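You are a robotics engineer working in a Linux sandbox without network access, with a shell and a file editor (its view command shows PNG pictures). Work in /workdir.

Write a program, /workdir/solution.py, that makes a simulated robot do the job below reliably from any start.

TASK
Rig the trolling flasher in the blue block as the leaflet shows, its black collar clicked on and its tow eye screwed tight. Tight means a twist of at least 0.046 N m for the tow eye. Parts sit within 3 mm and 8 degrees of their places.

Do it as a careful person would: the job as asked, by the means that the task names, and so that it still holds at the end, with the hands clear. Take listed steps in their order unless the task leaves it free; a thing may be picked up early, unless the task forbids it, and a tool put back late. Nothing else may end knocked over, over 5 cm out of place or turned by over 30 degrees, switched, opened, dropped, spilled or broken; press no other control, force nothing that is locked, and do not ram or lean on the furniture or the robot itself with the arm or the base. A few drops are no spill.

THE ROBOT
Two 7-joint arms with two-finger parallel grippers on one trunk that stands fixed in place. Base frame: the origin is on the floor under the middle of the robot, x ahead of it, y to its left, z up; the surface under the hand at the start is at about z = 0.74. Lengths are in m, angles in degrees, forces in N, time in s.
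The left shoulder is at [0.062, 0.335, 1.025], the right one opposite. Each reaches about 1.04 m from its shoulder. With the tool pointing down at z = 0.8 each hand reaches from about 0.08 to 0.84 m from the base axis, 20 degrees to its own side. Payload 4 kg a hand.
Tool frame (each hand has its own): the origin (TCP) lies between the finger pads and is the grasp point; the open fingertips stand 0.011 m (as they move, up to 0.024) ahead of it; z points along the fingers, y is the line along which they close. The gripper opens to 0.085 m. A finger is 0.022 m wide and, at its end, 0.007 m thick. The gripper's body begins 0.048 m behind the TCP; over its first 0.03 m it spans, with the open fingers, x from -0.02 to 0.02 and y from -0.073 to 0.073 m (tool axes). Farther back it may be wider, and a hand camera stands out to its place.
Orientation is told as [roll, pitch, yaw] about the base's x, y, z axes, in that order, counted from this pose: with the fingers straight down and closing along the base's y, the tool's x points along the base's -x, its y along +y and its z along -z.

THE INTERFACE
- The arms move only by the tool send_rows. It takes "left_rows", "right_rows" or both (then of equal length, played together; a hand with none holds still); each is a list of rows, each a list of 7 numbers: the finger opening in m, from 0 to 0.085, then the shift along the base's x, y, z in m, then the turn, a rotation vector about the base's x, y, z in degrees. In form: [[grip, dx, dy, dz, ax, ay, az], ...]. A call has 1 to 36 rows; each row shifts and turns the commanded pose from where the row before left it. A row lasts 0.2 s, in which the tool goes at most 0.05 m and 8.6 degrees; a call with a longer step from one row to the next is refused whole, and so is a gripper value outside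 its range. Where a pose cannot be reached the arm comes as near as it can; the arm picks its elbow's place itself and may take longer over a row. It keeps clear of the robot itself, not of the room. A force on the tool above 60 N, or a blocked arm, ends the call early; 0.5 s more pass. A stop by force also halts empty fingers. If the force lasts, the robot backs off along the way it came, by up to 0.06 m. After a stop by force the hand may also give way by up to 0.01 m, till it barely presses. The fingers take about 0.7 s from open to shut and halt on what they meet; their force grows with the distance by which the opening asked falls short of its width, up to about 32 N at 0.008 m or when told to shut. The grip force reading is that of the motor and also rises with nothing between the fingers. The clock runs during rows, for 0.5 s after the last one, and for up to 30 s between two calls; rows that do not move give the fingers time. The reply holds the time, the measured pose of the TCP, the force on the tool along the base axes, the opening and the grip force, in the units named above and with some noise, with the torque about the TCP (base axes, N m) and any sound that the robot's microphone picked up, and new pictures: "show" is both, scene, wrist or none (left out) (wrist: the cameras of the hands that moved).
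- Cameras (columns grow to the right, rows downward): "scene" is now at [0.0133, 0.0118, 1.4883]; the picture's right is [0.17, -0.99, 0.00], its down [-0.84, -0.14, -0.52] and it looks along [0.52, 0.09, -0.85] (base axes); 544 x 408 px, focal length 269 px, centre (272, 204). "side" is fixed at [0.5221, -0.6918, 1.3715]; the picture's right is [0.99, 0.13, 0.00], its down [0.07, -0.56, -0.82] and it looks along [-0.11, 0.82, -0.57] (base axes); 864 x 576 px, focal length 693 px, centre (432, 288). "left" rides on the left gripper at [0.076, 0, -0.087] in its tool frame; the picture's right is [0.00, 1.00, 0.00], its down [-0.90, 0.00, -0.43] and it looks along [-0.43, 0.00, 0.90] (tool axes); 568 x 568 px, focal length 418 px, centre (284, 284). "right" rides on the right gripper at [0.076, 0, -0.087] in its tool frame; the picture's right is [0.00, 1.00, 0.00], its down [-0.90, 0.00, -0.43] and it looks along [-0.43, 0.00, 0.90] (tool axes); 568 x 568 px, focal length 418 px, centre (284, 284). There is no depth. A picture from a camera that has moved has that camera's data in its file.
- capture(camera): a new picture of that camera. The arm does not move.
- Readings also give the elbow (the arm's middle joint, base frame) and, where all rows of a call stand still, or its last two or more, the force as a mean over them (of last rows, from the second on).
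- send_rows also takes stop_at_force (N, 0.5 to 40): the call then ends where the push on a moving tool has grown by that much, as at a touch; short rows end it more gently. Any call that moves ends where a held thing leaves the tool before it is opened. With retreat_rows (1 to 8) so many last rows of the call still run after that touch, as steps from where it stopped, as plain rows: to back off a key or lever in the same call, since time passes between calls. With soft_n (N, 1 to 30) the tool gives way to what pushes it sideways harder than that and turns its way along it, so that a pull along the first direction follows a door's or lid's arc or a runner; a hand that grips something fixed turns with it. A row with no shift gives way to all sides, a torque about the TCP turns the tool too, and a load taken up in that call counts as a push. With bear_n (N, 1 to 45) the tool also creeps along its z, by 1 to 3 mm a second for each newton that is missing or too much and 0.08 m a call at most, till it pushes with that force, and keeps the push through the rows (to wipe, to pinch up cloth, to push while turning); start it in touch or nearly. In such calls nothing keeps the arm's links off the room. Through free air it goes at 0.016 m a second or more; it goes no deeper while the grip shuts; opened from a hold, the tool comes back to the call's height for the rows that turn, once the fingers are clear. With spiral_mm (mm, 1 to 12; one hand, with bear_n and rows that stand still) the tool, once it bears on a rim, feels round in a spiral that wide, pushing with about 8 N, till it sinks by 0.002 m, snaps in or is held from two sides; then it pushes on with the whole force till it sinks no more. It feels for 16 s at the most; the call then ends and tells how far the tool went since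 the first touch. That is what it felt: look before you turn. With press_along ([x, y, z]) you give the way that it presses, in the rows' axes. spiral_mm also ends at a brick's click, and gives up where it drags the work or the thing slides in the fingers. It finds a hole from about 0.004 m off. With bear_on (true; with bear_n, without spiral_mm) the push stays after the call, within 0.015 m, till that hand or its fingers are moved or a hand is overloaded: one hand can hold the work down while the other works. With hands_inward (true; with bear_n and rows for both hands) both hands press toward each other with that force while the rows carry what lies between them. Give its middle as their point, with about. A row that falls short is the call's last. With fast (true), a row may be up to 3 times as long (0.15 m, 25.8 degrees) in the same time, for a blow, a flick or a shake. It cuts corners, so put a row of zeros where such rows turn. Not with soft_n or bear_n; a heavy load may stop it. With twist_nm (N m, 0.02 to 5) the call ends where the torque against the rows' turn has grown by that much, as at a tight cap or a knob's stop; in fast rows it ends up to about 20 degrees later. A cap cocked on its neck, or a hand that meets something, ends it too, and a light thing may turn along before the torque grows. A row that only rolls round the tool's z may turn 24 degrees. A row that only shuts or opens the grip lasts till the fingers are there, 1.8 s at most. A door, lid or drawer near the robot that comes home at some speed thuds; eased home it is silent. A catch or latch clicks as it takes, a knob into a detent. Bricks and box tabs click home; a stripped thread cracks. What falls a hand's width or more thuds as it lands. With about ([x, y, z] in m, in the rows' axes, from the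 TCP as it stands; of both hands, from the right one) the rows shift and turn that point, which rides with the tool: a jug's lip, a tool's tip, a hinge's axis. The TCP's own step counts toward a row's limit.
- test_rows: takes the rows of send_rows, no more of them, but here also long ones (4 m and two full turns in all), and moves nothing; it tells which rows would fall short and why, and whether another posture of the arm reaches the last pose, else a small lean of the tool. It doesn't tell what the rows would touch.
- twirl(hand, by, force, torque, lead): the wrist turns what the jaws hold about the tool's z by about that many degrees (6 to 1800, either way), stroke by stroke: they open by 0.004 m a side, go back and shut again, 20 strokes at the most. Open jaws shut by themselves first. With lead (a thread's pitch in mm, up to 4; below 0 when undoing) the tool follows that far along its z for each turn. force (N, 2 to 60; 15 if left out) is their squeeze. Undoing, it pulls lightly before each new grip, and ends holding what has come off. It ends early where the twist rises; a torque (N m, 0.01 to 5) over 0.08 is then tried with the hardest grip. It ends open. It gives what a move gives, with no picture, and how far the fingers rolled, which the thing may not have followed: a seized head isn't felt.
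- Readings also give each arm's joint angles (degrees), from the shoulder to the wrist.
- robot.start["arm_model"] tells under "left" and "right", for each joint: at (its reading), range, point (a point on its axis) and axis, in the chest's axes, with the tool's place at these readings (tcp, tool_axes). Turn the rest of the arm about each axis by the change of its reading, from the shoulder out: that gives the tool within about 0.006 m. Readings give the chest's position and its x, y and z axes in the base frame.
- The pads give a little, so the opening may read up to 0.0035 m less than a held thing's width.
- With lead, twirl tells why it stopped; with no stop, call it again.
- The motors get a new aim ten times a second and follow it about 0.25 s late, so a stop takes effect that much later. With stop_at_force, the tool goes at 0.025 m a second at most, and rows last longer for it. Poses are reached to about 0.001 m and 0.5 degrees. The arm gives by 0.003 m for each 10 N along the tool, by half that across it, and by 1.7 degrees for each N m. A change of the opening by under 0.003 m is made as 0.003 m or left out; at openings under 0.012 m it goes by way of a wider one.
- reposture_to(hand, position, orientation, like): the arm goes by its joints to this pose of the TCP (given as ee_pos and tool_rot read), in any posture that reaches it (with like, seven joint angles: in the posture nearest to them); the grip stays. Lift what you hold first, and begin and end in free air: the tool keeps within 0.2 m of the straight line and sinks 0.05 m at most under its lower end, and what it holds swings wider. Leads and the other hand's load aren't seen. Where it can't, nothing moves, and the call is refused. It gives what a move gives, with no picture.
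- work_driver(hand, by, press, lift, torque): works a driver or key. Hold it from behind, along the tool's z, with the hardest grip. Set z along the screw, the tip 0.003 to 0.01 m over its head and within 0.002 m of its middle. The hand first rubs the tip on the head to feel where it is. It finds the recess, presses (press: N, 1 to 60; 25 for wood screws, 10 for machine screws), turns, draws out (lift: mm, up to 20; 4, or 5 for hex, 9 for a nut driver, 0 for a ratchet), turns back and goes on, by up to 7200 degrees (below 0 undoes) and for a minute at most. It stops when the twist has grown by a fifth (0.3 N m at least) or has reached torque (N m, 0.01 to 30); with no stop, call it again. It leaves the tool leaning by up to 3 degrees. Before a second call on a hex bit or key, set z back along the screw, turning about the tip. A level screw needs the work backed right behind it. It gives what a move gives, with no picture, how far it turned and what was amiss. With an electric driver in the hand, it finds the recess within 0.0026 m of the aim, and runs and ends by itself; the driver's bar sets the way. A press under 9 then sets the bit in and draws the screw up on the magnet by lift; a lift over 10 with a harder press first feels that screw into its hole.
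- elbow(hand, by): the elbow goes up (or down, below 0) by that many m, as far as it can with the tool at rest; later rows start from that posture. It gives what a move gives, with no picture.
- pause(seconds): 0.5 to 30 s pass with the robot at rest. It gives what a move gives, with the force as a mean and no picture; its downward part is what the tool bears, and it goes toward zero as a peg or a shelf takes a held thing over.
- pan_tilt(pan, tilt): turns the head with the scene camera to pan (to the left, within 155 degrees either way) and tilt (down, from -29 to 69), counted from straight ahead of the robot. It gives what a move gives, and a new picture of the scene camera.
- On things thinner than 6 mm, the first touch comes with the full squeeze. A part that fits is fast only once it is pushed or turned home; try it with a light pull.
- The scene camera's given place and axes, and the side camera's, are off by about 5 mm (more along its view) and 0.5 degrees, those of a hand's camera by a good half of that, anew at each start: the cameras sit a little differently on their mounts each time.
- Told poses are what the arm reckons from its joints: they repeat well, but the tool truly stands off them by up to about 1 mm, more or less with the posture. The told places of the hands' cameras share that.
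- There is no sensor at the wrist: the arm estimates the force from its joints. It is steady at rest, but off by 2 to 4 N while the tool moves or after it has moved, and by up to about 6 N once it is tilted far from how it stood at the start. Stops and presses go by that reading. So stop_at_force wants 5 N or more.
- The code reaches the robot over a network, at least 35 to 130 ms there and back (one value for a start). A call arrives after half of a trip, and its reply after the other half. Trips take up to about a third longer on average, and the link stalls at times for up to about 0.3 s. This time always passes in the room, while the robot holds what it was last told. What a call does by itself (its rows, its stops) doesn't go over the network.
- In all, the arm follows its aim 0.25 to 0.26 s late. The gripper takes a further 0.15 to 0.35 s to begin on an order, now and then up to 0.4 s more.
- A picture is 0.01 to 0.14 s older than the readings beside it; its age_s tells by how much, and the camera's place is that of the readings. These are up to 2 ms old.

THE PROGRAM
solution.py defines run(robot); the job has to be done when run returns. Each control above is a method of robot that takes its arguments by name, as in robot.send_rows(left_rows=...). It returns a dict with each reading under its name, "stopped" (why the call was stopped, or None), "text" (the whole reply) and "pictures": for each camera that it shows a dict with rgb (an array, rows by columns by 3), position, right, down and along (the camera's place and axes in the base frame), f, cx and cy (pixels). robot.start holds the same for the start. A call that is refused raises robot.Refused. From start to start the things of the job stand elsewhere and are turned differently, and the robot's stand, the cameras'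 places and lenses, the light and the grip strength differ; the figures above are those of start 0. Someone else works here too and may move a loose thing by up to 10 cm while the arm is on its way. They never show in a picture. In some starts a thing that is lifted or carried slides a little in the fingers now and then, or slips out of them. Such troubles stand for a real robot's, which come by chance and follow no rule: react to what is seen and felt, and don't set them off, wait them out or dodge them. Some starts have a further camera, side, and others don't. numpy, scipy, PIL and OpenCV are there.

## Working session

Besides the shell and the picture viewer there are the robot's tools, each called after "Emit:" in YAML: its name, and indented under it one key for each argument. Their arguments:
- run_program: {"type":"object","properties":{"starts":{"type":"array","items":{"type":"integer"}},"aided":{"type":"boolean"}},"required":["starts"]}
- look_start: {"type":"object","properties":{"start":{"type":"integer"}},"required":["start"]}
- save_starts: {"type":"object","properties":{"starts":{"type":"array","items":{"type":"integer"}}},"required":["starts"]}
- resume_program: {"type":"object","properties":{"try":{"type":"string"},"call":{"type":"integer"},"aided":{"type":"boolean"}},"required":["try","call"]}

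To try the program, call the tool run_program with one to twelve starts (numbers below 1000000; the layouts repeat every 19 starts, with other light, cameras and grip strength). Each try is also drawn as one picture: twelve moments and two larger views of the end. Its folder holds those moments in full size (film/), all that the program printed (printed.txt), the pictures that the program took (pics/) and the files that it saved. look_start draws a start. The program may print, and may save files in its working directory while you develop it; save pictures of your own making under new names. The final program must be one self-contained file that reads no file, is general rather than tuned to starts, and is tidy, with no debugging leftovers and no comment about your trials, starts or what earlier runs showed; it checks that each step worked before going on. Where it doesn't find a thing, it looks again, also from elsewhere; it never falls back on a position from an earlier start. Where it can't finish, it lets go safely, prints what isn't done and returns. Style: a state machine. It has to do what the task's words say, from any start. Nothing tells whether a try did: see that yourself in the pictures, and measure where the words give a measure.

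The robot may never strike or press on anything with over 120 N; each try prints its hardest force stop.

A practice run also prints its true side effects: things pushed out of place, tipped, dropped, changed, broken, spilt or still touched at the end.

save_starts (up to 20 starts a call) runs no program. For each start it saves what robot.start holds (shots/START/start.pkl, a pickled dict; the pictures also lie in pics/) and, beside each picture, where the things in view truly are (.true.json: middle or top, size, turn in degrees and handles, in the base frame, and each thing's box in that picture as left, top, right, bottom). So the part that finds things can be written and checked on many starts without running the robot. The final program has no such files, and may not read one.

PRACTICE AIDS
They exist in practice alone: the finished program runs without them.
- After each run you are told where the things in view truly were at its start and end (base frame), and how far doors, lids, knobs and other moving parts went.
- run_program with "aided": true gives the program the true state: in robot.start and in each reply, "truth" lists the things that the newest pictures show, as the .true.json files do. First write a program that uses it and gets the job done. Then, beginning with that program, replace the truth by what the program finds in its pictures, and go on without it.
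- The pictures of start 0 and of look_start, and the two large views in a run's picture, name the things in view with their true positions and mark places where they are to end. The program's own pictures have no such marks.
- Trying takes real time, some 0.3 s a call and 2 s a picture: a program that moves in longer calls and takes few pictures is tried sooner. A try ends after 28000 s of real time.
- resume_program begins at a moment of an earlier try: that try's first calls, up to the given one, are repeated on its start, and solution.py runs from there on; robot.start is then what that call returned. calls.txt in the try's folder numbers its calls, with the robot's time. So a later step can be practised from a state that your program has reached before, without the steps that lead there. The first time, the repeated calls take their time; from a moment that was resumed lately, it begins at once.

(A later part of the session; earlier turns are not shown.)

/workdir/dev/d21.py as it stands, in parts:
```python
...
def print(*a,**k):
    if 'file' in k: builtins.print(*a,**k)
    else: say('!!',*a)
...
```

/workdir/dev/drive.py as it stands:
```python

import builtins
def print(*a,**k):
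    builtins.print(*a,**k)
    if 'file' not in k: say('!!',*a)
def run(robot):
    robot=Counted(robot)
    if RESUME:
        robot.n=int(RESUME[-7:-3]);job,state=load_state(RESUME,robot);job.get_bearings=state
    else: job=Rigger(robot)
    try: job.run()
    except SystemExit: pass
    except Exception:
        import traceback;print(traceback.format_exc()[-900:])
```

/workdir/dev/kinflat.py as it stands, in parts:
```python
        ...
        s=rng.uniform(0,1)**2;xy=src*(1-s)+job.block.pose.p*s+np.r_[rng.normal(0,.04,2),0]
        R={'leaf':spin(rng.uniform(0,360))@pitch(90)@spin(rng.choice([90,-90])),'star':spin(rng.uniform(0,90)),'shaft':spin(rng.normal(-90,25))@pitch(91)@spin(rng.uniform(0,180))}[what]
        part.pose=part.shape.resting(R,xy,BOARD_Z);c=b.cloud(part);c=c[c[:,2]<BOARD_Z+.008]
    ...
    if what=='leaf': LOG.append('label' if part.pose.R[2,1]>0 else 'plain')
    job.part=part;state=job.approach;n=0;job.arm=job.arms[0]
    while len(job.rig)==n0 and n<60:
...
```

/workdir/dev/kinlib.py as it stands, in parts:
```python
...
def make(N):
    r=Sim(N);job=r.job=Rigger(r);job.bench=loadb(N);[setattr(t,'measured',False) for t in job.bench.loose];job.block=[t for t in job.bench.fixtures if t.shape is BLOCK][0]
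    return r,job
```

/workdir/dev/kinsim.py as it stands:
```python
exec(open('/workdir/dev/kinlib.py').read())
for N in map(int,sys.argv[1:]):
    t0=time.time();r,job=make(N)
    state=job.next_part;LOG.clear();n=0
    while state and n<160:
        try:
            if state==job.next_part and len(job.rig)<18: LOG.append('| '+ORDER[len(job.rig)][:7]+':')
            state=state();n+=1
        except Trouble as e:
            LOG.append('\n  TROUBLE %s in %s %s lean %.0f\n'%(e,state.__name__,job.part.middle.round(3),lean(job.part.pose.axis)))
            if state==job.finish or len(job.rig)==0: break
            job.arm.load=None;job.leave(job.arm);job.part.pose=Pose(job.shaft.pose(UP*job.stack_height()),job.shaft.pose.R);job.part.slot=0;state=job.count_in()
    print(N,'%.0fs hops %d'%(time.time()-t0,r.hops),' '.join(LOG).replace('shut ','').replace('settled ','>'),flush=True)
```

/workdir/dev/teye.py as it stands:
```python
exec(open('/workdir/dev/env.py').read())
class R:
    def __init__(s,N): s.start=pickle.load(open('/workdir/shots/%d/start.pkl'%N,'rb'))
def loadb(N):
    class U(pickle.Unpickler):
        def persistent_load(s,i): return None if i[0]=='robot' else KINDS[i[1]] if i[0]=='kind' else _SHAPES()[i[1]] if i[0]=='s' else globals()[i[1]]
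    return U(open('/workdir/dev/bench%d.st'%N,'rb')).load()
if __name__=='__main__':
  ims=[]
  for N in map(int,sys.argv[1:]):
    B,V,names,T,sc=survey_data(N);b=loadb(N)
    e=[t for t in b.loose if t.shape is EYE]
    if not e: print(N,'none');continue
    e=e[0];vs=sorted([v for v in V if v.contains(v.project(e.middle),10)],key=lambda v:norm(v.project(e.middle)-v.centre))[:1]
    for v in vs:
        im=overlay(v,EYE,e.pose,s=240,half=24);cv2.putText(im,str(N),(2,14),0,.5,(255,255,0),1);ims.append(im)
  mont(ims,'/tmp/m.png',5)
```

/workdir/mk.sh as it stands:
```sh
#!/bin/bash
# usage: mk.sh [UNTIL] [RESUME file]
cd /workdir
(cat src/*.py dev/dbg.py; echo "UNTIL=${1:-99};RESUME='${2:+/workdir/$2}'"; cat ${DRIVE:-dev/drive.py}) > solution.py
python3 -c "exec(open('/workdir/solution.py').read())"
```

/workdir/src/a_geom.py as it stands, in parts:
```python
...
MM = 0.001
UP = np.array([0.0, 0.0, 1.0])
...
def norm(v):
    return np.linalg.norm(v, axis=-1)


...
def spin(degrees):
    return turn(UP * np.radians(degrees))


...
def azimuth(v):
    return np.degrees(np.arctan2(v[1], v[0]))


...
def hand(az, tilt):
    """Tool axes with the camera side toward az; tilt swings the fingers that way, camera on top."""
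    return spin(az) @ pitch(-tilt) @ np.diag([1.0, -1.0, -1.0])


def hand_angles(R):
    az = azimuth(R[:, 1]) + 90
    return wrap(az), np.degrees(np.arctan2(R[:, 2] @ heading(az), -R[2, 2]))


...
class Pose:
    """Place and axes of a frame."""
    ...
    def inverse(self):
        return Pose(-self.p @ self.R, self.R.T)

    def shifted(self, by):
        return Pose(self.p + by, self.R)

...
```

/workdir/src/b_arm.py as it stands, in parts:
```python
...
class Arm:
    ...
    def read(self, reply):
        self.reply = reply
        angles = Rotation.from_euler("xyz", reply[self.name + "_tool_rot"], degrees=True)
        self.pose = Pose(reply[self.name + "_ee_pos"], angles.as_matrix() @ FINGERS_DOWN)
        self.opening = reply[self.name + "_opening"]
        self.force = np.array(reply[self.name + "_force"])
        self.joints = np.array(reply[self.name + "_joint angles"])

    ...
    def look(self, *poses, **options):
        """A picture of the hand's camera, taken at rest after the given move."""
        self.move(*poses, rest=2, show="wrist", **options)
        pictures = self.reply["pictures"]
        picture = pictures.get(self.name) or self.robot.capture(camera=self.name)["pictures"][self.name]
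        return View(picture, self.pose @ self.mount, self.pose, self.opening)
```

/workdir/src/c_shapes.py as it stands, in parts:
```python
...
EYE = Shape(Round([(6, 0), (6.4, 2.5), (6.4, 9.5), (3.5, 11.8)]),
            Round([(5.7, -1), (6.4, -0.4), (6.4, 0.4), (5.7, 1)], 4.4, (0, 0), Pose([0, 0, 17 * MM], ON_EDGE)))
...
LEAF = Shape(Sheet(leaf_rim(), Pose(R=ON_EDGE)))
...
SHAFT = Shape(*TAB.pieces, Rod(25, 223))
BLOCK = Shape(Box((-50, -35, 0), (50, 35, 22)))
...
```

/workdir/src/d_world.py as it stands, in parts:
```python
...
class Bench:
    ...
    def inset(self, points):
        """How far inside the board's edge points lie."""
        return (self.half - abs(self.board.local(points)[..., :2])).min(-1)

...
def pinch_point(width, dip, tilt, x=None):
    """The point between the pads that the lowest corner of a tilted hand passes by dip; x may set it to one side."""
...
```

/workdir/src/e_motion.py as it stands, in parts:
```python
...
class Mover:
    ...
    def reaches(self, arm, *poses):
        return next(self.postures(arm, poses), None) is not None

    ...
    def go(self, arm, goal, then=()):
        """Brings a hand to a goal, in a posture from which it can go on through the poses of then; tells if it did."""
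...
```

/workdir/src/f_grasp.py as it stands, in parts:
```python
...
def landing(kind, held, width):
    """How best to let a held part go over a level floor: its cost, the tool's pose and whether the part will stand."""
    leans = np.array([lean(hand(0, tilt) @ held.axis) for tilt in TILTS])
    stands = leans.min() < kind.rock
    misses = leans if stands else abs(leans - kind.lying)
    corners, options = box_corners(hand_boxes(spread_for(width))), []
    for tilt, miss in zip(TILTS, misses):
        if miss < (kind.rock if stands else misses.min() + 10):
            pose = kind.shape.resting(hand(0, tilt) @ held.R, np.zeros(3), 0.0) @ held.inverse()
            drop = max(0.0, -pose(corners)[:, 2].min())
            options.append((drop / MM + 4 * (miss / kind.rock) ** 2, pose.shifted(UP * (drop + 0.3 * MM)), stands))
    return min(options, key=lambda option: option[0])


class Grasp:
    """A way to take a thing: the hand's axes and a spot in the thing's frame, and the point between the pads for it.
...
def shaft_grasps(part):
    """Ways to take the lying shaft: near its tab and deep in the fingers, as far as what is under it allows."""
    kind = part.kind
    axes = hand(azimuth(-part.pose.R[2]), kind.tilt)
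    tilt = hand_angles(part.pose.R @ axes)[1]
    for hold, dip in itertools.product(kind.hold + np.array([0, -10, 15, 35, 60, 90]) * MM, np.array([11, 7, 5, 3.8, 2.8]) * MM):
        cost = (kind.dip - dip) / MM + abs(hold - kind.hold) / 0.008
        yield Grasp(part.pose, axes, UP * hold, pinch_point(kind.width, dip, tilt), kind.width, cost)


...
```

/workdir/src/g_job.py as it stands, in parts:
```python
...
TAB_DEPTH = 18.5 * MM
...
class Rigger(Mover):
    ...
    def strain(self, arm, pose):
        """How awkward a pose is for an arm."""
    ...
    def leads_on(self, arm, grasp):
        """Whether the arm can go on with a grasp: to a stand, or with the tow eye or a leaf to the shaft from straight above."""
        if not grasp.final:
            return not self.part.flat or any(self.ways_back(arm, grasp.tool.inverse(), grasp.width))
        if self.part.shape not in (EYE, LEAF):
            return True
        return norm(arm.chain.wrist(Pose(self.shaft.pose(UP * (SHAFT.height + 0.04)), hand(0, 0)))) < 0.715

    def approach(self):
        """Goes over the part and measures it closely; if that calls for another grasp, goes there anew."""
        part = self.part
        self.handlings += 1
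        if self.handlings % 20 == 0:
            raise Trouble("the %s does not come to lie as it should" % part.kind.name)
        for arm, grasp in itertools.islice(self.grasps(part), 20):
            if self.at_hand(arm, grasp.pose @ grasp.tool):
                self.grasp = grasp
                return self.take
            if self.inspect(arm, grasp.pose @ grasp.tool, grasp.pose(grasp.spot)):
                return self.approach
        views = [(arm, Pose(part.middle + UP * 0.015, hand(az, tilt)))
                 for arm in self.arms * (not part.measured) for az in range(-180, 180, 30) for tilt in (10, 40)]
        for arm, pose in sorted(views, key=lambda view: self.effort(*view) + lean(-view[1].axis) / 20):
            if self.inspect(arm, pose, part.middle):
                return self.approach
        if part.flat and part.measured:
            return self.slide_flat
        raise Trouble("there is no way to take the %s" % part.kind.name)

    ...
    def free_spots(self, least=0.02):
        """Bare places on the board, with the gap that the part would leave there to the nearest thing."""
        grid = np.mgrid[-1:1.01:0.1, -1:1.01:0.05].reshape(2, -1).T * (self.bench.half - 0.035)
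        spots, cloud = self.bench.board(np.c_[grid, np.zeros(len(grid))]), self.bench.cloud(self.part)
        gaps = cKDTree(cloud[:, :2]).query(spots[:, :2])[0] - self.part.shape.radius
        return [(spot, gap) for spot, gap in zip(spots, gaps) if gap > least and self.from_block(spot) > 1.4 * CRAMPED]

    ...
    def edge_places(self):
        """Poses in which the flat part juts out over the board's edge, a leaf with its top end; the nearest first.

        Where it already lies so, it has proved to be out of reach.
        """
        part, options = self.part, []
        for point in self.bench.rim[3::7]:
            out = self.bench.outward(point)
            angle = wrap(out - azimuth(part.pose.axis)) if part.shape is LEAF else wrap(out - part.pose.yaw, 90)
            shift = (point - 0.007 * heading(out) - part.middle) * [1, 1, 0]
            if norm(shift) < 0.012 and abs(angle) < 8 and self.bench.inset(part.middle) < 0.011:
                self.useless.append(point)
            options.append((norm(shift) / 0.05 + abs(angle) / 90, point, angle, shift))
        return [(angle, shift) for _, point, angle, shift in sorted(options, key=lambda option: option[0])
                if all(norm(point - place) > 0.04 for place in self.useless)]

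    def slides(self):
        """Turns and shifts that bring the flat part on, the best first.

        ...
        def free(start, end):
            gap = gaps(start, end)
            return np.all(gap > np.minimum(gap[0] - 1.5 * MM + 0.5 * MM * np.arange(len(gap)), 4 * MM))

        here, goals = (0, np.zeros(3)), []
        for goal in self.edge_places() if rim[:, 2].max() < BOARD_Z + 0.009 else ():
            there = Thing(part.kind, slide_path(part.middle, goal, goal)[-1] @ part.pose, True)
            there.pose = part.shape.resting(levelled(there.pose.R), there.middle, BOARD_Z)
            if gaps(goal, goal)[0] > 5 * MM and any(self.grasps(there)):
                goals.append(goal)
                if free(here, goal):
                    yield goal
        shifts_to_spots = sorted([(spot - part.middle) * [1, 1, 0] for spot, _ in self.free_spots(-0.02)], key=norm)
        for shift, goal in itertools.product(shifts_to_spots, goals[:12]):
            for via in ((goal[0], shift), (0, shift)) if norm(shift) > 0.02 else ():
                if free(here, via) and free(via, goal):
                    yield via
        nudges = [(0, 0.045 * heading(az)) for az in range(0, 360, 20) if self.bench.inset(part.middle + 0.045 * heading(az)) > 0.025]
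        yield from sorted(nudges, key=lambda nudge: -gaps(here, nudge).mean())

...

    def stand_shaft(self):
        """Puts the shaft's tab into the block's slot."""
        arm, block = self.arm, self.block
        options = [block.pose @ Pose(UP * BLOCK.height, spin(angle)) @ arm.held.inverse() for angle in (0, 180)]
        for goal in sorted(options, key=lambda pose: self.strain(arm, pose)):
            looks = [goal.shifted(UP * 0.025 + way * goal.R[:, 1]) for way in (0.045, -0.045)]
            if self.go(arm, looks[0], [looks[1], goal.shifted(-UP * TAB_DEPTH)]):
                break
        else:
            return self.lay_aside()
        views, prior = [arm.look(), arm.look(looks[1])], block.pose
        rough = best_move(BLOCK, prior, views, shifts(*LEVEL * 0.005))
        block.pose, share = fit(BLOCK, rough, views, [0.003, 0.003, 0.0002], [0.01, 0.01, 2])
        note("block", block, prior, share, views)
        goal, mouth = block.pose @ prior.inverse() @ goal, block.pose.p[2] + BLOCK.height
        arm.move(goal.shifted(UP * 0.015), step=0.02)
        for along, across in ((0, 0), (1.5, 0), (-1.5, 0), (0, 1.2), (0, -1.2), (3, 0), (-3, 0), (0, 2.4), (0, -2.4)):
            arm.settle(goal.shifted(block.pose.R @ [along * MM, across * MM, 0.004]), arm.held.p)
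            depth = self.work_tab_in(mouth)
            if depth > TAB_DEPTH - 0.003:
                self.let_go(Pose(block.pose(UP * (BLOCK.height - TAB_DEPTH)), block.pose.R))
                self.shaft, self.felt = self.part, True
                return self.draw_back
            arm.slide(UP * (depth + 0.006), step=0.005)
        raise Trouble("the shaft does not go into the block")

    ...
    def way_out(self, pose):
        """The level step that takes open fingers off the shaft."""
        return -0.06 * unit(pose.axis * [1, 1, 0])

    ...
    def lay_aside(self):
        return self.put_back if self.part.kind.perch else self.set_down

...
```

```bash
cd /workdir; kill -- -$(cat /tmp/bash_jobs.1000/178fafff64d4/pid) 2>/dev/null; cp -r src /tmp/src_0630; mkdir -p dev/bak; cp -r src dev/bak/src_0630; cat dev/kinlib.py; cat dev/env.py; cat dev/tflat.py; cat dev/tclose.py
```

```text
"""offline kinematic test of the planner: kinsim.py layouts..."""
exec(open('/workdir/dev/teye.py').read().split("if __name__")[0])
import time
class Sim:
    class Refused(Exception): pass
    def __init__(s,N):
        s.start=pickle.load(open('/workdir/shots/%d/start.pkl'%N,'rb'));s.ch={n:Chain(s.start,n) for n in('left','right')}
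        s.q={n:PARKED.copy() for n in s.ch};s.p={n:s.ch[n].forward(s.q[n])[0] for n in s.ch};s.o={n:.085 for n in s.ch};s.hops=0
        s.start={**s.start,**s.reply()}
    def reply(s):
        r=dict(stopped=None,text='heard: snap',t=0)
        for n in s.ch:
            r[n+'_ee_pos']=s.p[n].p;r[n+'_tool_rot']=Rotation.from_matrix(s.p[n].R@FINGERS_DOWN).as_euler('xyz',degrees=True)
            r[n+'_opening']=s.o[n];r[n+'_force']=[0,0,0];r[n+'_joint angles']=s.q[n]
        return r
    def send_rows(s,**kw):
        for n in s.ch:
            for row in kw.get(n+'_rows',[]):
                g=s.p[n].nudged(np.r_[row[1:4],np.radians(row[4:])])
                for p in spread([s.p[n],g])[1:]:
                    q=s.ch[n].solve(s.q[n],p,12)
                    if q is None or np.any(abs(q)>s.ch[n].limits[:,1]): raise Trouble('row fails %s %s %s'%(n,s.q[n].round(),p.p))
                    s.q[n]=q
                s.p[n]=g;s.o[n]=row[0] if row[0]>0 else s.job.grasp.width
        return s.reply()
    def pause(s,**kw): return s.reply()
    def twirl(s,**kw): return {**s.reply(),'stopped':'torque asked for'}
    def reposture_to(s,hand,position,orientation,like):
        p=Pose(position,Rotation.from_euler('xyz',orientation,degrees=True).as_matrix()@FINGERS_DOWN)
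        q=s.ch[hand].solve(np.array(like),p,20);s.hops+=1
        z=min(s.ch[hand].forward(e)[0].p[2] for e in np.linspace(s.q[hand],q,9))
        if z<min(p.p[2],s.p[hand].p[2])-.05: print('   !! sinks');raise s.Refused()
        s.q[hand]=q;s.p[hand]=p;return s.reply()
class V:
    def in_hand(s): return s
def _look(self,*poses,**kw): self.move(*poses,rest=1,**kw);return V()
Arm.look=_look
fit=lambda shape,pose,*a,**k:(pose,1.0)
best_move=lambda shape,pose,*a,**k:pose
Rigger.find_again=lambda self,thing,views:thing.pose
presence=lambda *a:1
Rigger.check_rim_hold=lambda *a:None
_low=Rigger.lower
def _lower(self,distance,down=-UP,**k):
    st=sys._getframe(1).f_code.co_name
    if st=='lower_on_shaft' and sys._getframe(2).f_code.co_name=='start_eye': distance-=.009
    elif st=='put_back': distance-=.002
    elif st in('set_down','stand_shaft','slot_leaf') or k.get('force')==6: distance-=.004
    return _low(self,distance,down,**k)
Rigger.lower=_lower
note=lambda *a:None
LOG=[]
def log(a,tag='',tgt=None):
    if tag in('shut','settled','in','set down','touch') or tag.startswith(('turned','back')):
        az,t=hand_angles(a.pose.R);LOG.append('%s %s(%d,%d)'%(tag,a.name[0],az,t))
def make(N):
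    r=Sim(N);job=r.job=Rigger(r);job.bench=loadb(N);[setattr(t,'measured',False) for t in job.bench.loose];job.block=[t for t in job.bench.fixtures if t.shape is BLOCK][0]
    return r,job
import sys,glob
sys.path.insert(0,'/workdir/dev')
for _f in sorted(glob.glob('/workdir/src/*.py')): exec(compile(open(_f).read(),_f,'exec'))
exec(open('/workdir/dev/dbg.py').read())
from mont import mont
def section(v,c,half=22,z0=-3,z1=25,s=14,normal=None):
    """picture on the upright plane through c that faces the camera; c=(x,y,zbase)"""
    c=np.array(c,float);d=unit((c-v.camera.p)*[1,1,0]) if normal is None else normal;e=np.cross(d,UP)
    X,Z=np.meshgrid(np.arange(-half*s,half*s+1)/s,np.arange(z1*s,z0*s-1,-1)/s)
    im=cv2.remap(v.rgb,*v.project(c+X[...,None]*MM*e+Z[...,None]*MM*UP).astype(np.float32).transpose(2,0,1),cv2.INTER_CUBIC)
    im=(255*(im/255.)**0.75).astype(np.uint8).copy()
    for x in range(-half//5*5+5,half+1,5):
        for z in range(0,z1+1,5): cv2.circle(im,(int((x+half)*s),int((z1-z)*s)),1,(0,255,255) if x and z else (255,0,255),-1)
    return im
def plan_view(v,c,half=22,s=10):
    c=np.array(c,float);X,Y=np.meshgrid(np.arange(-half*s,half*s+1)/s,np.arange(half*s,-half*s-1,-1)/s)
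    im=cv2.remap(v.rgb,*v.project(c+np.dstack([X,Y,0*X])*MM).astype(np.float32).transpose(2,0,1),cv2.INTER_CUBIC)
    im=(255*(im/255.)**0.75).astype(np.uint8).copy()
    for x in range(-half//5*5+5,half+1,5):
        for z in range(-half//5*5+5,half+1,5): cv2.circle(im,(int((x+half)*s),int((half-z)*s)),1,(0,255,255) if x and z else (255,0,255),-1)
    return im
def overlay(v,shape,pose,half=None,s=3,more=()):
    c=v.project(pose(shape.middle));half=half or int(shape.radius*v.f/v.camera.local(pose(shape.middle))[2]*1.25)+6
    s=s if s>20 else s*2*half;k=s/(2*half)
    M=np.array([[k,0,(half-c[0])*k],[0,k,(half-c[1])*k]]);im=cv2.warpAffine(v.rgb,M,(int(s),int(s)),flags=cv2.INTER_CUBIC)
    for sh,po in ((shape,pose),*more):
        for u in seen_edges(sh,po,v)[1]: cv2.circle(im,tuple(np.round((M@np.r_[u,1])*16).astype(int)),20,(0,255,255),-1,cv2.LINE_AA,4)
    return im
def survey_data(N):
    d=glob.glob('/workdir/runs/01[78]_start%d'%N)[0];p,R,T,names=pickle.load(open(d+'/survey.pkl','rb'))
    return Pose(p,R),[loadv(d+'/s%d'%i) for i in range(len(names))],names,T,loadv(d+'/scene')
NAMES={'green rig bead':'green bead','red rig bead':'red bead','rotor leaf':'leaf','flasher shaft':'shaft','star collar':'collar'}
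def true_things(T):
    out=[];seen=[]
    for t in T:
        k=KINDS[NAMES.get(t['name'],t['name'])];R=spin(t['yaw'])
        if any(n==k.name and norm(np.array(c)-t['centre'])<.005 for n,c in seen): continue
        seen.append((k.name,t['centre']))
        if k.name=='shaft': R=np.array([[0,0,1],[-1,0,0],[0,-1,0.]]).T
        th=Thing(k,Pose(np.array(t['centre'])-R@k.shape.middle,R));th.tilt=t['tilt'];out.append(th)
    S=[t for t in out if t.kind.name=='shaft'][0].middle.copy();S[2]=BOARD_Z
    th=Thing(KINDS['block'],Pose(S+[0.076,-0.014,0],spin(90)));th.tilt=0
    return out+[th],S
"""survey of dropped things (run 021)"""
exec(open('/workdir/dev/env.py').read())
import time
class R: pass
Trial=Rigger
NAMES={'green rig bead':'green bead','red rig bead':'red bead','rotor leaf':'leaf','flasher shaft':'shaft','star collar':'collar'}
for N in sys.argv[1:]:
    d='/workdir/runs/021_start'+N;T,n=pickle.load(open(d+'/after.pkl','rb'));V=[loadv(d+'/s%d'%i) for i in range(n)]
    job,_=load_state(sorted(glob.glob(d+'/ck_*.st'))[1],R());t0=time.time();ims=[]
    for t in job.bench.loose: t.fallen=False
    job.misleading=[]
    def note(tag,th,prior,q,views):
        if th is None: print('none');return
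        k=th.kind.name;tr=[t for t in T if NAMES.get(t['name'],t['name'])==k];e=''
        if tr: t=min(tr,key=lambda t:norm(t['centre']-th.middle));e='%s tilt %d yaw %d'%(np.round((th.middle-t['centre'])/MM,1),t['tilt'],t['yaw'])
        if tag=='survey':
            print('%-13s q %.2f'%(k,q),np.round(th.middle,3),'lean %.0f az %.0f ny %.0f'%(lean(th.pose.axis),azimuth(th.pose.axis),lean(th.pose.R[:,1])),e,'%.0fs'%(time.time()-t0),flush=True)
        elif q>.3 and (not tr or norm(th.middle-t['centre'])>.003): print('   kept',k,'%.2f'%q,e)
    print('==',N,job.find_things(V))
    job.robot=Counted.__new__(Counted);_P(open('/workdir/dev/drop%s.st'%N,'wb')).dump(job.bench)
"""replays the close looks of a run through find_again"""
exec(open('/workdir/dev/env.py').read())
import re,time
from tr import truths
class R: pass
run,starts,pat=sys.argv[1],sys.argv[2].split(','),sys.argv[3] if len(sys.argv)>3 else ''
say=lambda *a:None;keep=lambda *a:None
def note(tag,thing,prior,share,views): last[0]=share
last=[0];tot=bad=0;T0=time.time()
for s in starts:
    d='/workdir/runs/%s_start%s'%(run,s);ck=None;TR=truths(d.split('/')[-1]);L=open(d+'/log.txt').read().splitlines();memo={}
    for i,l in enumerate(L):
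        if l.startswith('== ck'): ck=int(l.split()[2])
        m=re.match(r'#(\d+) located (.*?) (\[|NOTHING)',l)
        if not m or not re.search(pat,m[2]): continue
        fs=sorted(glob.glob(d+'/v%s?_located*.png'%m[1]))
        job,_=load_state(d+'/ck_%04d.st'%ck,R());part=job.part;views=[loadv(f) for f in fs]
        nxt=[int(x.split()[2]) for x in L[i:] if x.startswith('== ck')][0]
        _T['truth']=[t for n,_,t in TR if n<=nxt][-1]
        part.views=[]
        f=job.find_again(part,views);tot+=1
        tt=truth_of('x',f) if f else 'NONE'
        mm=re.search(r'err \[(.*?)\] tilt (\d+)',tt);flag=f is None
        if mm:
            e=np.array(mm[1].split(),float);tl=float(mm[2]);le=lean(f.pose.axis)
            if f.kind.reversible: tl,le=min(tl,180-tl),min(le,180-le)
            flag=norm(e[:2])>2.5 or abs(e[2])>3 or abs(tl-le)>8
        if flag or pat: bad+=flag;print(s,m[1],m[2],f and 'lean %.0f yaw %.0f'%(lean(f.pose.axis),f.pose.yaw),'q %.2f'%last[0],tt,'| was',re.search(r'lean \S+ yaw \S+',l)[0] if 'lean' in l else '')
print(tot,bad,'%.1f s each'%((time.time()-T0)/tot))
```

```bash
cd /workdir; cat > dev/sub.py <<'E'
def sub(f,a,b,n=1):
    f='/workdir/'+(f if '/' in f else 'src/'+f);s=open(f).read();assert s.count(a)>=1,('missing',a[:70]);assert n is None or s.count(a)==n,(s.count(a),a[:70]);open(f,'w').write(s.replace(a,b))
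E
python3 - <<'E'
import sys;sys.path.insert(0,'/workdir/dev')
from sub import sub
g='g_job.py'
sub(g,'''        if self.part.shape not in (EYE, LEAF):
            return True
''','''        if self.part.shape is SHAFT:
            return any(self.reaches(arm, *poses) for poses in self.ways_to_block(arm, grasp.tool.inverse()))
        if self.part.shape not in (EYE, LEAF):
            return True
''')
sub(g,'''Whether the arm can go on with a grasp: to a stand, or with the tow eye or a leaf to the shaft from straight above.''','''Whether the arm can go on with a grasp: to a stand, to the block, or to the shaft from straight above.''')
sub(g,'''    def stand_shaft(self):
        """Puts the shaft's tab into the block's slot."""
        arm, block = self.arm, self.block
        options = [block.pose @ Pose(UP * BLOCK.height, spin(angle)) @ arm.held.inverse() for angle in (0, 180)]
        for goal in sorted(options, key=lambda pose: self.strain(arm, pose)):
            looks = [goal.shifted(UP * 0.025 + way * goal.R[:, 1]) for way in (0.045, -0.045)]
            if self.go(arm, looks[0], [looks[1], goal.shifted(-UP * TAB_DEPTH)]):
                break
        else:
            return self.lay_aside()
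        views, prior = [arm.look(), arm.look(looks[1])], block.pose
''','''    def ways_to_block(self, arm, held):
        """For either way round of the tab, the tool's poses: two to look from, at the slot's mouth, in it, and drawn back."""
        goals = [self.block.pose @ Pose(UP * BLOCK.height, spin(angle)) @ held.inverse() for angle in (0, 180)]
        for goal in sorted(goals, key=lambda pose: self.strain(arm, pose)):
            looks = [goal.shifted(UP * 0.025 + way * goal.R[:, 1]) for way in (0.045, -0.045)]
            yield *looks, goal, goal.shifted(-UP * TAB_DEPTH), goal.shifted(self.way_out(goal) + UP * 0.007)

    def stand_shaft(self):
        """Puts the shaft's tab into the block's slot."""
        arm, block = self.arm, self.block
        for first, second, goal, *rest in self.ways_to_block(arm, arm.held):
            if self.go(arm, first, [second, goal, *rest]):
                break
        else:
            return self.lay_aside()
        views, prior = [arm.look(), arm.look(second)], block.pose
''')
sub('dev/kinflat.py','''spin(rng.uniform(0,180))}''','''spin(90+rng.uniform(-42,42))}''')
E
python3 - <<'E'
exec(open('/workdir/dev/kinlib.py').read())
r,job=make(3)
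print([ (t.pose.R.round(2)) for t in job.bench.loose if t.shape is SHAFT])
E
timeout 300 python3 dev/kinflat.py shaft $(seq 0 24) 2>&1 | sed 's/touch //g; s/shut //g' | cut -c1-200
```

```text
[array([[ 0.,  1.,  0.],
       [-0.,  0., -1.],
       [-1.,  0.,  0.]])]
0 1s shaft n=0 at [-0.09  0.03] az -106: r(-106,-32) 
1 1s shaft n=0 at [-0.09  0.03] az -121: r(-121,-32) 
2 1s shaft n=0 at [-0.08 -0.02] az -51: r(-51,-32) 
3 1s shaft n=0 at [-0.1   0.02] az -76: l(-76,-32) 
4 2s shaft n=0 at [-0.07 -0.03] az -58: 
   TROUBLE there is no way to take the shaft in approach FAIL
5 1s shaft n=0 at [-0.07 -0.01] az -76: r(-76,-32) 
6 3s shaft n=0 at [-0.08 -0.06] az -80: 
   TROUBLE there is no way to take the shaft in approach FAIL
7 4s shaft n=0 at [-0.1  -0.07] az -33: 
   TROUBLE there is no way to take the shaft in approach FAIL
8 4s shaft n=0 at [-0.08 -0.04] az -52: 
   TROUBLE there is no way to take the shaft in approach FAIL
9 1s shaft n=0 at [-0.1   0.04] az -79: r(-79,-32) 
10 1s shaft n=0 at [-0.11  0.01] az -117: l(-117,-32) 
11 1s shaft n=0 at [-0.09 -0.02] az -89: l(-89,-32) 
12 1s shaft n=0 at [-0.09 -0.01] az -79: r(-79,-32) 
13 5s shaft n=0 at [-0.09  0.08] az -79: 
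   TROUBLE there is no way to take the shaft in approach FAIL
14 2s shaft n=0 at [-0.05  0.08] az -100: 
   TROUBLE there is no way to take the shaft in approach FAIL
15 1s shaft n=0 at [-0.09  0.07] az -130: l(-130,-32) 
16 1s shaft n=0 at [-0.04  0.09] az -105: r(-105,-32) 
17 1s shaft n=0 at [-0.09 -0.02] az -109: r(-109,-32) 
18 1s shaft n=0 at [-0.08  0.01] az -108: r(-108,-32) 
19 1s shaft n=0 at [-0.08  0.04] az -116: l(-116,-32) 
20 0s shaft n=0 at [ 0.05 -0.09] az -132: 
   TROUBLE there is no way to take the shaft in approach FAIL
21 1s shaft n=0 at [-0.11 -0.03] az -90: r(-90,-32) 
22 1s shaft n=0 at [-0.08 -0.01] az -66: r(-66,-32) 
23 2s shaft n=0 at [-0.09  0.02] az -109: 
   TROUBLE there is no way to take the shaft in approach FAIL
24 1s shaft n=0 at [-0.07 -0.04] az -95: 
   TROUBLE there is no way to take the shaft in approach FAIL
```

```bash
cd /workdir; python3 - <<'E'
exec(open('/workdir/dev/kinlib.py').read())
for N in (3,4,6,13):
  r,job=make(N);b=job.block.pose;print(N,b.p,b.yaw)
  for tilt in (58,46,-35):
    print(tilt,[''.join(a.name[0] if job.reaches(a,Pose(b.p+UP*.1,hand(az,tilt)),Pose(b.p+UP*.05,hand(az,tilt))) else '-' for a in job.arms) for az in range(-180,180,20)])
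E
```

```text
3 [ 0.5247 -0.09    0.759 ] 89.89188401441494
58 ['--', '--', '--', '-l', '-l', 'rl', 'rl', 'rl', 'rl', 'rl', 'rl', 'rl', 'r-', 'r-', 'r-', 'r-', '--', '--']
46 ['--', '--', '-l', '-l', 'rl', 'rl', 'rl', 'rl', 'rl', 'rl', 'rl', 'rl', 'rl', 'r-', 'r-', 'r-', 'r-', '--']
-35 ['rl', 'rl', 'rl', 'rl', 'r-', 'r-', 'r-', 'r-', 'r-', 'r-', 'r-', 'rl', 'rl', 'rl', 'rl', 'rl', 'rl', 'rl']
4 [ 0.4241 -0.0898  0.7597] 90.11508421643087
58 ['--', '--', '--', '-l', 'rl', 'rl', 'rl', 'rl', '-l', '-l', '-l', '-l', '-l', '--', 'r-', 'r-', 'r-', '--']
46 ['r-', 'rl', 'rl', 'rl', 'rl', 'rl', 'rl', 'rl', 'rl', 'rl', '-l', '-l', 'rl', 'r-', 'r-', 'r-', 'r-', 'r-']
-35 ['rl', 'rl', 'rl', 'rl', 'rl', 'r-', 'r-', 'r-', 'r-', 'rl', 'rl', 'rl', 'rl', 'rl', 'rl', 'rl', 'rl', 'rl']
6 [ 0.4734 -0.0392  0.7596] 89.71165642036972
58 ['--', '--', '--', '-l', '-l', 'rl', 'rl', 'rl', 'rl', 'rl', 'rl', '-l', 'rl', 'r-', 'r-', 'r-', '--', '--']
46 ['--', '--', '-l', '-l', 'rl', 'rl', 'rl', 'rl', 'rl', 'rl', 'rl', 'rl', 'rl', 'rl', 'r-', 'r-', 'r-', '--']
-35 ['rl', 'rl', 'rl', 'rl', 'rl', 'rl', 'r-', 'r-', 'r-', 'rl', 'rl', 'rl', 'rl', 'rl', 'rl', 'rl', 'rl', 'rl']
13 [ 0.4247 -0.0402  0.7601] 89.9511527843531
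58 ['--', '--', '--', '-l', '-l', 'rl', 'rl', 'r-', 'rl', 'rl', '-l', '-l', '-l', 'r-', 'r-', 'r-', '--', '--']
46 ['--', '--', '-l', 'rl', 'rl', 'rl', 'rl', 'rl', 'rl', 'rl', 'rl', '-l', 'rl', 'rl', 'r-', 'r-', 'r-', '--']
-35 ['rl', 'rl', 'rl', 'rl', 'rl', 'rl', 'rl', 'rl', 'rl', 'rl', 'rl', 'rl', 'rl', 'rl', 'rl', 'rl', 'rl', 'rl']
```

```bash
cd /workdir; cat > /tmp/t.py <<'E'
src=open('/workdir/dev/kinflat.py').read().replace("    job.part=part;state=job.approach","""    job.part=part;job.arm=job.arms[0]
    g=list(shaft_grasps(part))[3];pose=g.pose@g.tool
    for a in job.arms:
        print(a.name,job.reaches(a,pose.shifted(UP*.08),pose),[(np.round(hand_angles(p[2].R)),job.reaches(a,*p),[job.reaches(a,x) for x in p]) for p in job.ways_to_block(a,g.tool.inverse())])
    job.part=part;state=job.approach""")
exec(src)
E
python3 /tmp/t.py shaft 4 6 7 13 20 | cut -c1-250
```

```text
right True [(array([-7., 58.]), False, [False, False, False, False, False]), (array([173.,  58.]), False, [False, False, False, False, False])]
left True [(array([-7., 58.]), False, [True, False, False, False, False]), (array([173.,  58.]), False, [False, False, False, False, False])]
4 3s shaft n=0 at [-0.07 -0.03] az -58: 
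   TROUBLE there is no way to take the shaft in approach FAIL
right True [(array([ 7., 58.]), False, [False, True, True, True, False]), (array([-173.,   58.]), False, [False, False, False, False, False])]
left True [(array([ 7., 58.]), False, [True, True, True, True, False]), (array([-173.,   58.]), False, [False, False, False, False, False])]
6 3s shaft n=0 at [-0.08 -0.06] az -80: 
   TROUBLE there is no way to take the shaft in approach FAIL
right True [(array([13., 58.]), False, [False, False, False, False, False]), (array([-167.,   58.]), False, [False, False, False, False, False])]
left True [(array([13., 58.]), False, [True, False, False, False, False]), (array([-167.,   58.]), False, [False, False, False, False, False])]
7 4s shaft n=0 at [-0.1  -0.07] az -33: 
   TROUBLE there is no way to take the shaft in approach FAIL
right True [(array([-20.,  58.]), False, [False, True, True, True, False]), (array([160.,  58.]), False, [False, False, False, False, False])]
left True [(array([-20.,  58.]), False, [False, False, True, True, False]), (array([160.,  58.]), False, [False, False, False, False, False])]
13 5s shaft n=0 at [-0.09  0.08] az -79: 
   TROUBLE there is no way to take the shaft in approach FAIL
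right True [(array([30., 58.]), False, [True, True, True, True, False]), (array([-150.,   58.]), False, [False, False, False, False, False])]
left True [(array([30., 58.]), True, [True, True, True, True, True]), (array([-150.,   58.]), False, [False, False, False, False, False])]
20 1s shaft n=0 at [ 0.05 -0.09] az -132: 
   TROUBLE there is no way to take the shaft in approach FAIL
```

```bash
cd /workdir; python3 - <<'E'
import sys;sys.path.insert(0,'/workdir/dev')
from sub import sub
f='f_grasp.py';g='g_job.py'
sub(f,'''    kind = part.kind
    axes = hand(azimuth(-part.pose.R[2]), kind.tilt)
    tilt = hand_angles(part.pose.R @ axes)[1]
    for hold, dip in itertools.product(kind.hold + np.array([0, -10, 15, 35, 60, 90]) * MM, np.array([11, 7, 5, 3.8, 2.8]) * MM):
        cost = (kind.dip - dip) / MM + abs(hold - kind.hold) / 0.008
        yield Grasp(part.pose, axes, UP * hold, pinch_point(kind.width, dip, tilt), kind.width, cost)
''','''    kind, down = part.kind, azimuth(-part.pose.R[2])
    holds, dips = kind.hold + np.array([0, -10, 15, 35, 60, 90]) * MM, np.array([11, 7, 5, 3.8, 2.8]) * MM
    for axes, bother in ((hand(down, kind.tilt), 0), (hand(down + 180, -40), 8)):
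        tilt = hand_angles(part.pose.R @ axes)[1]
        for hold, dip in itertools.product(holds, dips):
            cost = bother + (kind.dip - dip) / MM + abs(hold - kind.hold) / 0.008
            yield Grasp(part.pose, axes, UP * hold, pinch_point(kind.width, dip, tilt), kind.width, cost)
''')
sub(f,'''options.append((drop / MM + 4 * (miss / kind.rock) ** 2,''','''options.append((drop / MM + 4 * (miss / max(kind.rock, 5)) ** 2,''')
sub(g,'''        shifts_to_spots = sorted([(spot - part.middle) * [1, 1, 0] for spot, _ in self.free_spots(-0.02)], key=norm)
        for shift, goal in itertools.product(shifts_to_spots, goals[:12]):
            for via in ((goal[0], shift), (0, shift)) if norm(shift) > 0.02 else ():
                if free(here, via) and free(via, goal):
                    yield via
''','''        spots = [spot for spot, _ in self.free_spots(-0.02) if all(norm(spot - place) > 0.035 for place in self.useless)]
        for shift, goal in itertools.product(sorted([(spot - part.middle) * [1, 1, 0] for spot in spots], key=norm), goals[:12]):
            via = next((via for via in ((goal[0], shift), (0, shift)) if free(here, via) and free(via, goal)), None)
            if via:
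                yield via
''')
sub(g,'''        """Poses in which the flat part juts out over the board's edge, a leaf with its top end; the nearest first.

        Where it already lies so, it has proved to be out of reach.
        """
''','''        """Turns and shifts that make the flat part jut out over the board's edge, a leaf with its top end; the nearest first."""
''')
sub(g,'''            if norm(shift) < 0.012 and abs(angle) < 8 and self.bench.inset(part.middle) < 0.011:
                self.useless.append(point)
            options.append((norm(shift) / 0.05 + abs(angle) / 90, point, angle, shift))
        return [(angle, shift) for _, point, angle, shift in sorted(options, key=lambda option: option[0])
                if all(norm(point - place) > 0.04 for place in self.useless)]
''','''            if norm(shift) < 0.012 and abs(angle) < 8 and self.bench.inset(part.middle) < 0.011:
                self.useless.append(point)
            options.append((norm(shift) / 0.05 + abs(angle) / 90, point, angle, shift))
        return [(angle, shift) for _, point, angle, shift in sorted(options, key=lambda option: option[0]) if self.untried(point)]

    def untried(self, place):
        return all(norm(place - each) > 0.035 for each in self.useless)
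''')
sub(g,'''if all(norm(spot - place) > 0.035 for place in self.useless)]''','''if self.untried(spot)]''')
sub(g,'''        part = self.part
        for slide in itertools.islice(self.slides(), 150):
''','''        part = self.part
        if self.bench.inset(part.middle) > 0.045:
            self.useless.append(part.middle)
        for slide in itertools.islice(self.slides(), 150):
''')
E
(timeout 280 python3 dev/kinflat.py shaft $(seq 0 24) 2>&1 | sed 's/touch //g; s/shut //g' | cut -c1-200 | grep -A1 -v "^$" | head -40;timeout 280 python3 dev/kinflat.py star 14 16 19) > /tmp/f1.txt 2>&1 &
timeout 560 python3 dev/kinsim.py $(seq 0 18) > /tmp/k.txt 2>&1; wait; cat /tmp/f1.txt | cut -c1-220; grep -c . /tmp/k.txt; grep -E "TROUBLE|Error" /tmp/k.txt | cut -c1-200; cut -c1-30 /tmp/k.txt
```

```text
0 3s shaft n=0 at [-0.09  0.03] az -106: r(-106,-32) 
1 2s shaft n=0 at [-0.09  0.03] az -121: r(-121,-32) 
2 3s shaft n=0 at [-0.08 -0.02] az -51: r(-51,-32) 
3 3s shaft n=0 at [-0.1   0.02] az -76: l(-76,-32) 
4 5s shaft n=0 at [-0.07 -0.03] az -58: r(121,50) 
5 3s shaft n=0 at [-0.07 -0.01] az -76: r(-76,-32) 
6 4s shaft n=0 at [-0.08 -0.06] az -80: r(99,50) 
7 4s shaft n=0 at [-0.1  -0.07] az -33: r(146,50) 
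8 6s shaft n=0 at [-0.08 -0.04] az -52: r(127,50) 
9 2s shaft n=0 at [-0.1   0.04] az -79: r(-79,-32) 
10 2s shaft n=0 at [-0.11  0.01] az -117: l(-117,-32) 
11 2s shaft n=0 at [-0.09 -0.02] az -89: l(-89,-32) 
12 3s shaft n=0 at [-0.09 -0.01] az -79: r(-79,-32) 
13 6s shaft n=0 at [-0.09  0.08] az -79: r(100,50) 
14 9s shaft n=0 at [-0.05  0.08] az -100: 
   TROUBLE there is no way to take the shaft in approach FAIL
15 2s shaft n=0 at [-0.09  0.07] az -130: l(-130,-32) 
16 2s shaft n=0 at [-0.04  0.09] az -105: r(-105,-32) 
17 2s shaft n=0 at [-0.09 -0.02] az -109: r(-109,-32) 
18 2s shaft n=0 at [-0.08  0.01] az -108: r(-108,-32) 
19 1s shaft n=0 at [-0.08  0.04] az -116: l(-116,-32) 
20 3s shaft n=0 at [ 0.05 -0.09] az -132: r(47,50) 
21 2s shaft n=0 at [-0.11 -0.03] az -90: r(-90,-32) 
22 2s shaft n=0 at [-0.08 -0.01] az -66: r(-66,-32) 
23 5s shaft n=0 at [-0.09  0.02] az -109: 
   TROUBLE there is no way to take the shaft in approach FAIL
24 3s shaft n=0 at [-0.07 -0.04] az -95: r(84,50) 
18
The flasher is rigged.
0 108s hops 84 | shaft: l(-90,
The flasher is rigged.
1 58s hops 82 | shaft: l(-90,-
The flasher is rigged.
2 49s hops 82 | shaft: r(-90,-
The flasher is rigged.
3 46s hops 95 | shaft: r(-89,-
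The flasher is rigged.
4 48s hops 84 | shaft: r(-89,-
The flasher is rigged.
5 50s hops 94 | shaft: l(-90,-
The flasher is rigged.
6 55s hops 81 | shaft: r(-89,-
The flasher is rigged.
7 53s hops 89 | shaft: l(-90,-
The flasher is rigged.
8 53s hops 91 | shaft: r(-90,-
```

```bash
cd /workdir
./mk.sh
```

```text
(no output)
```

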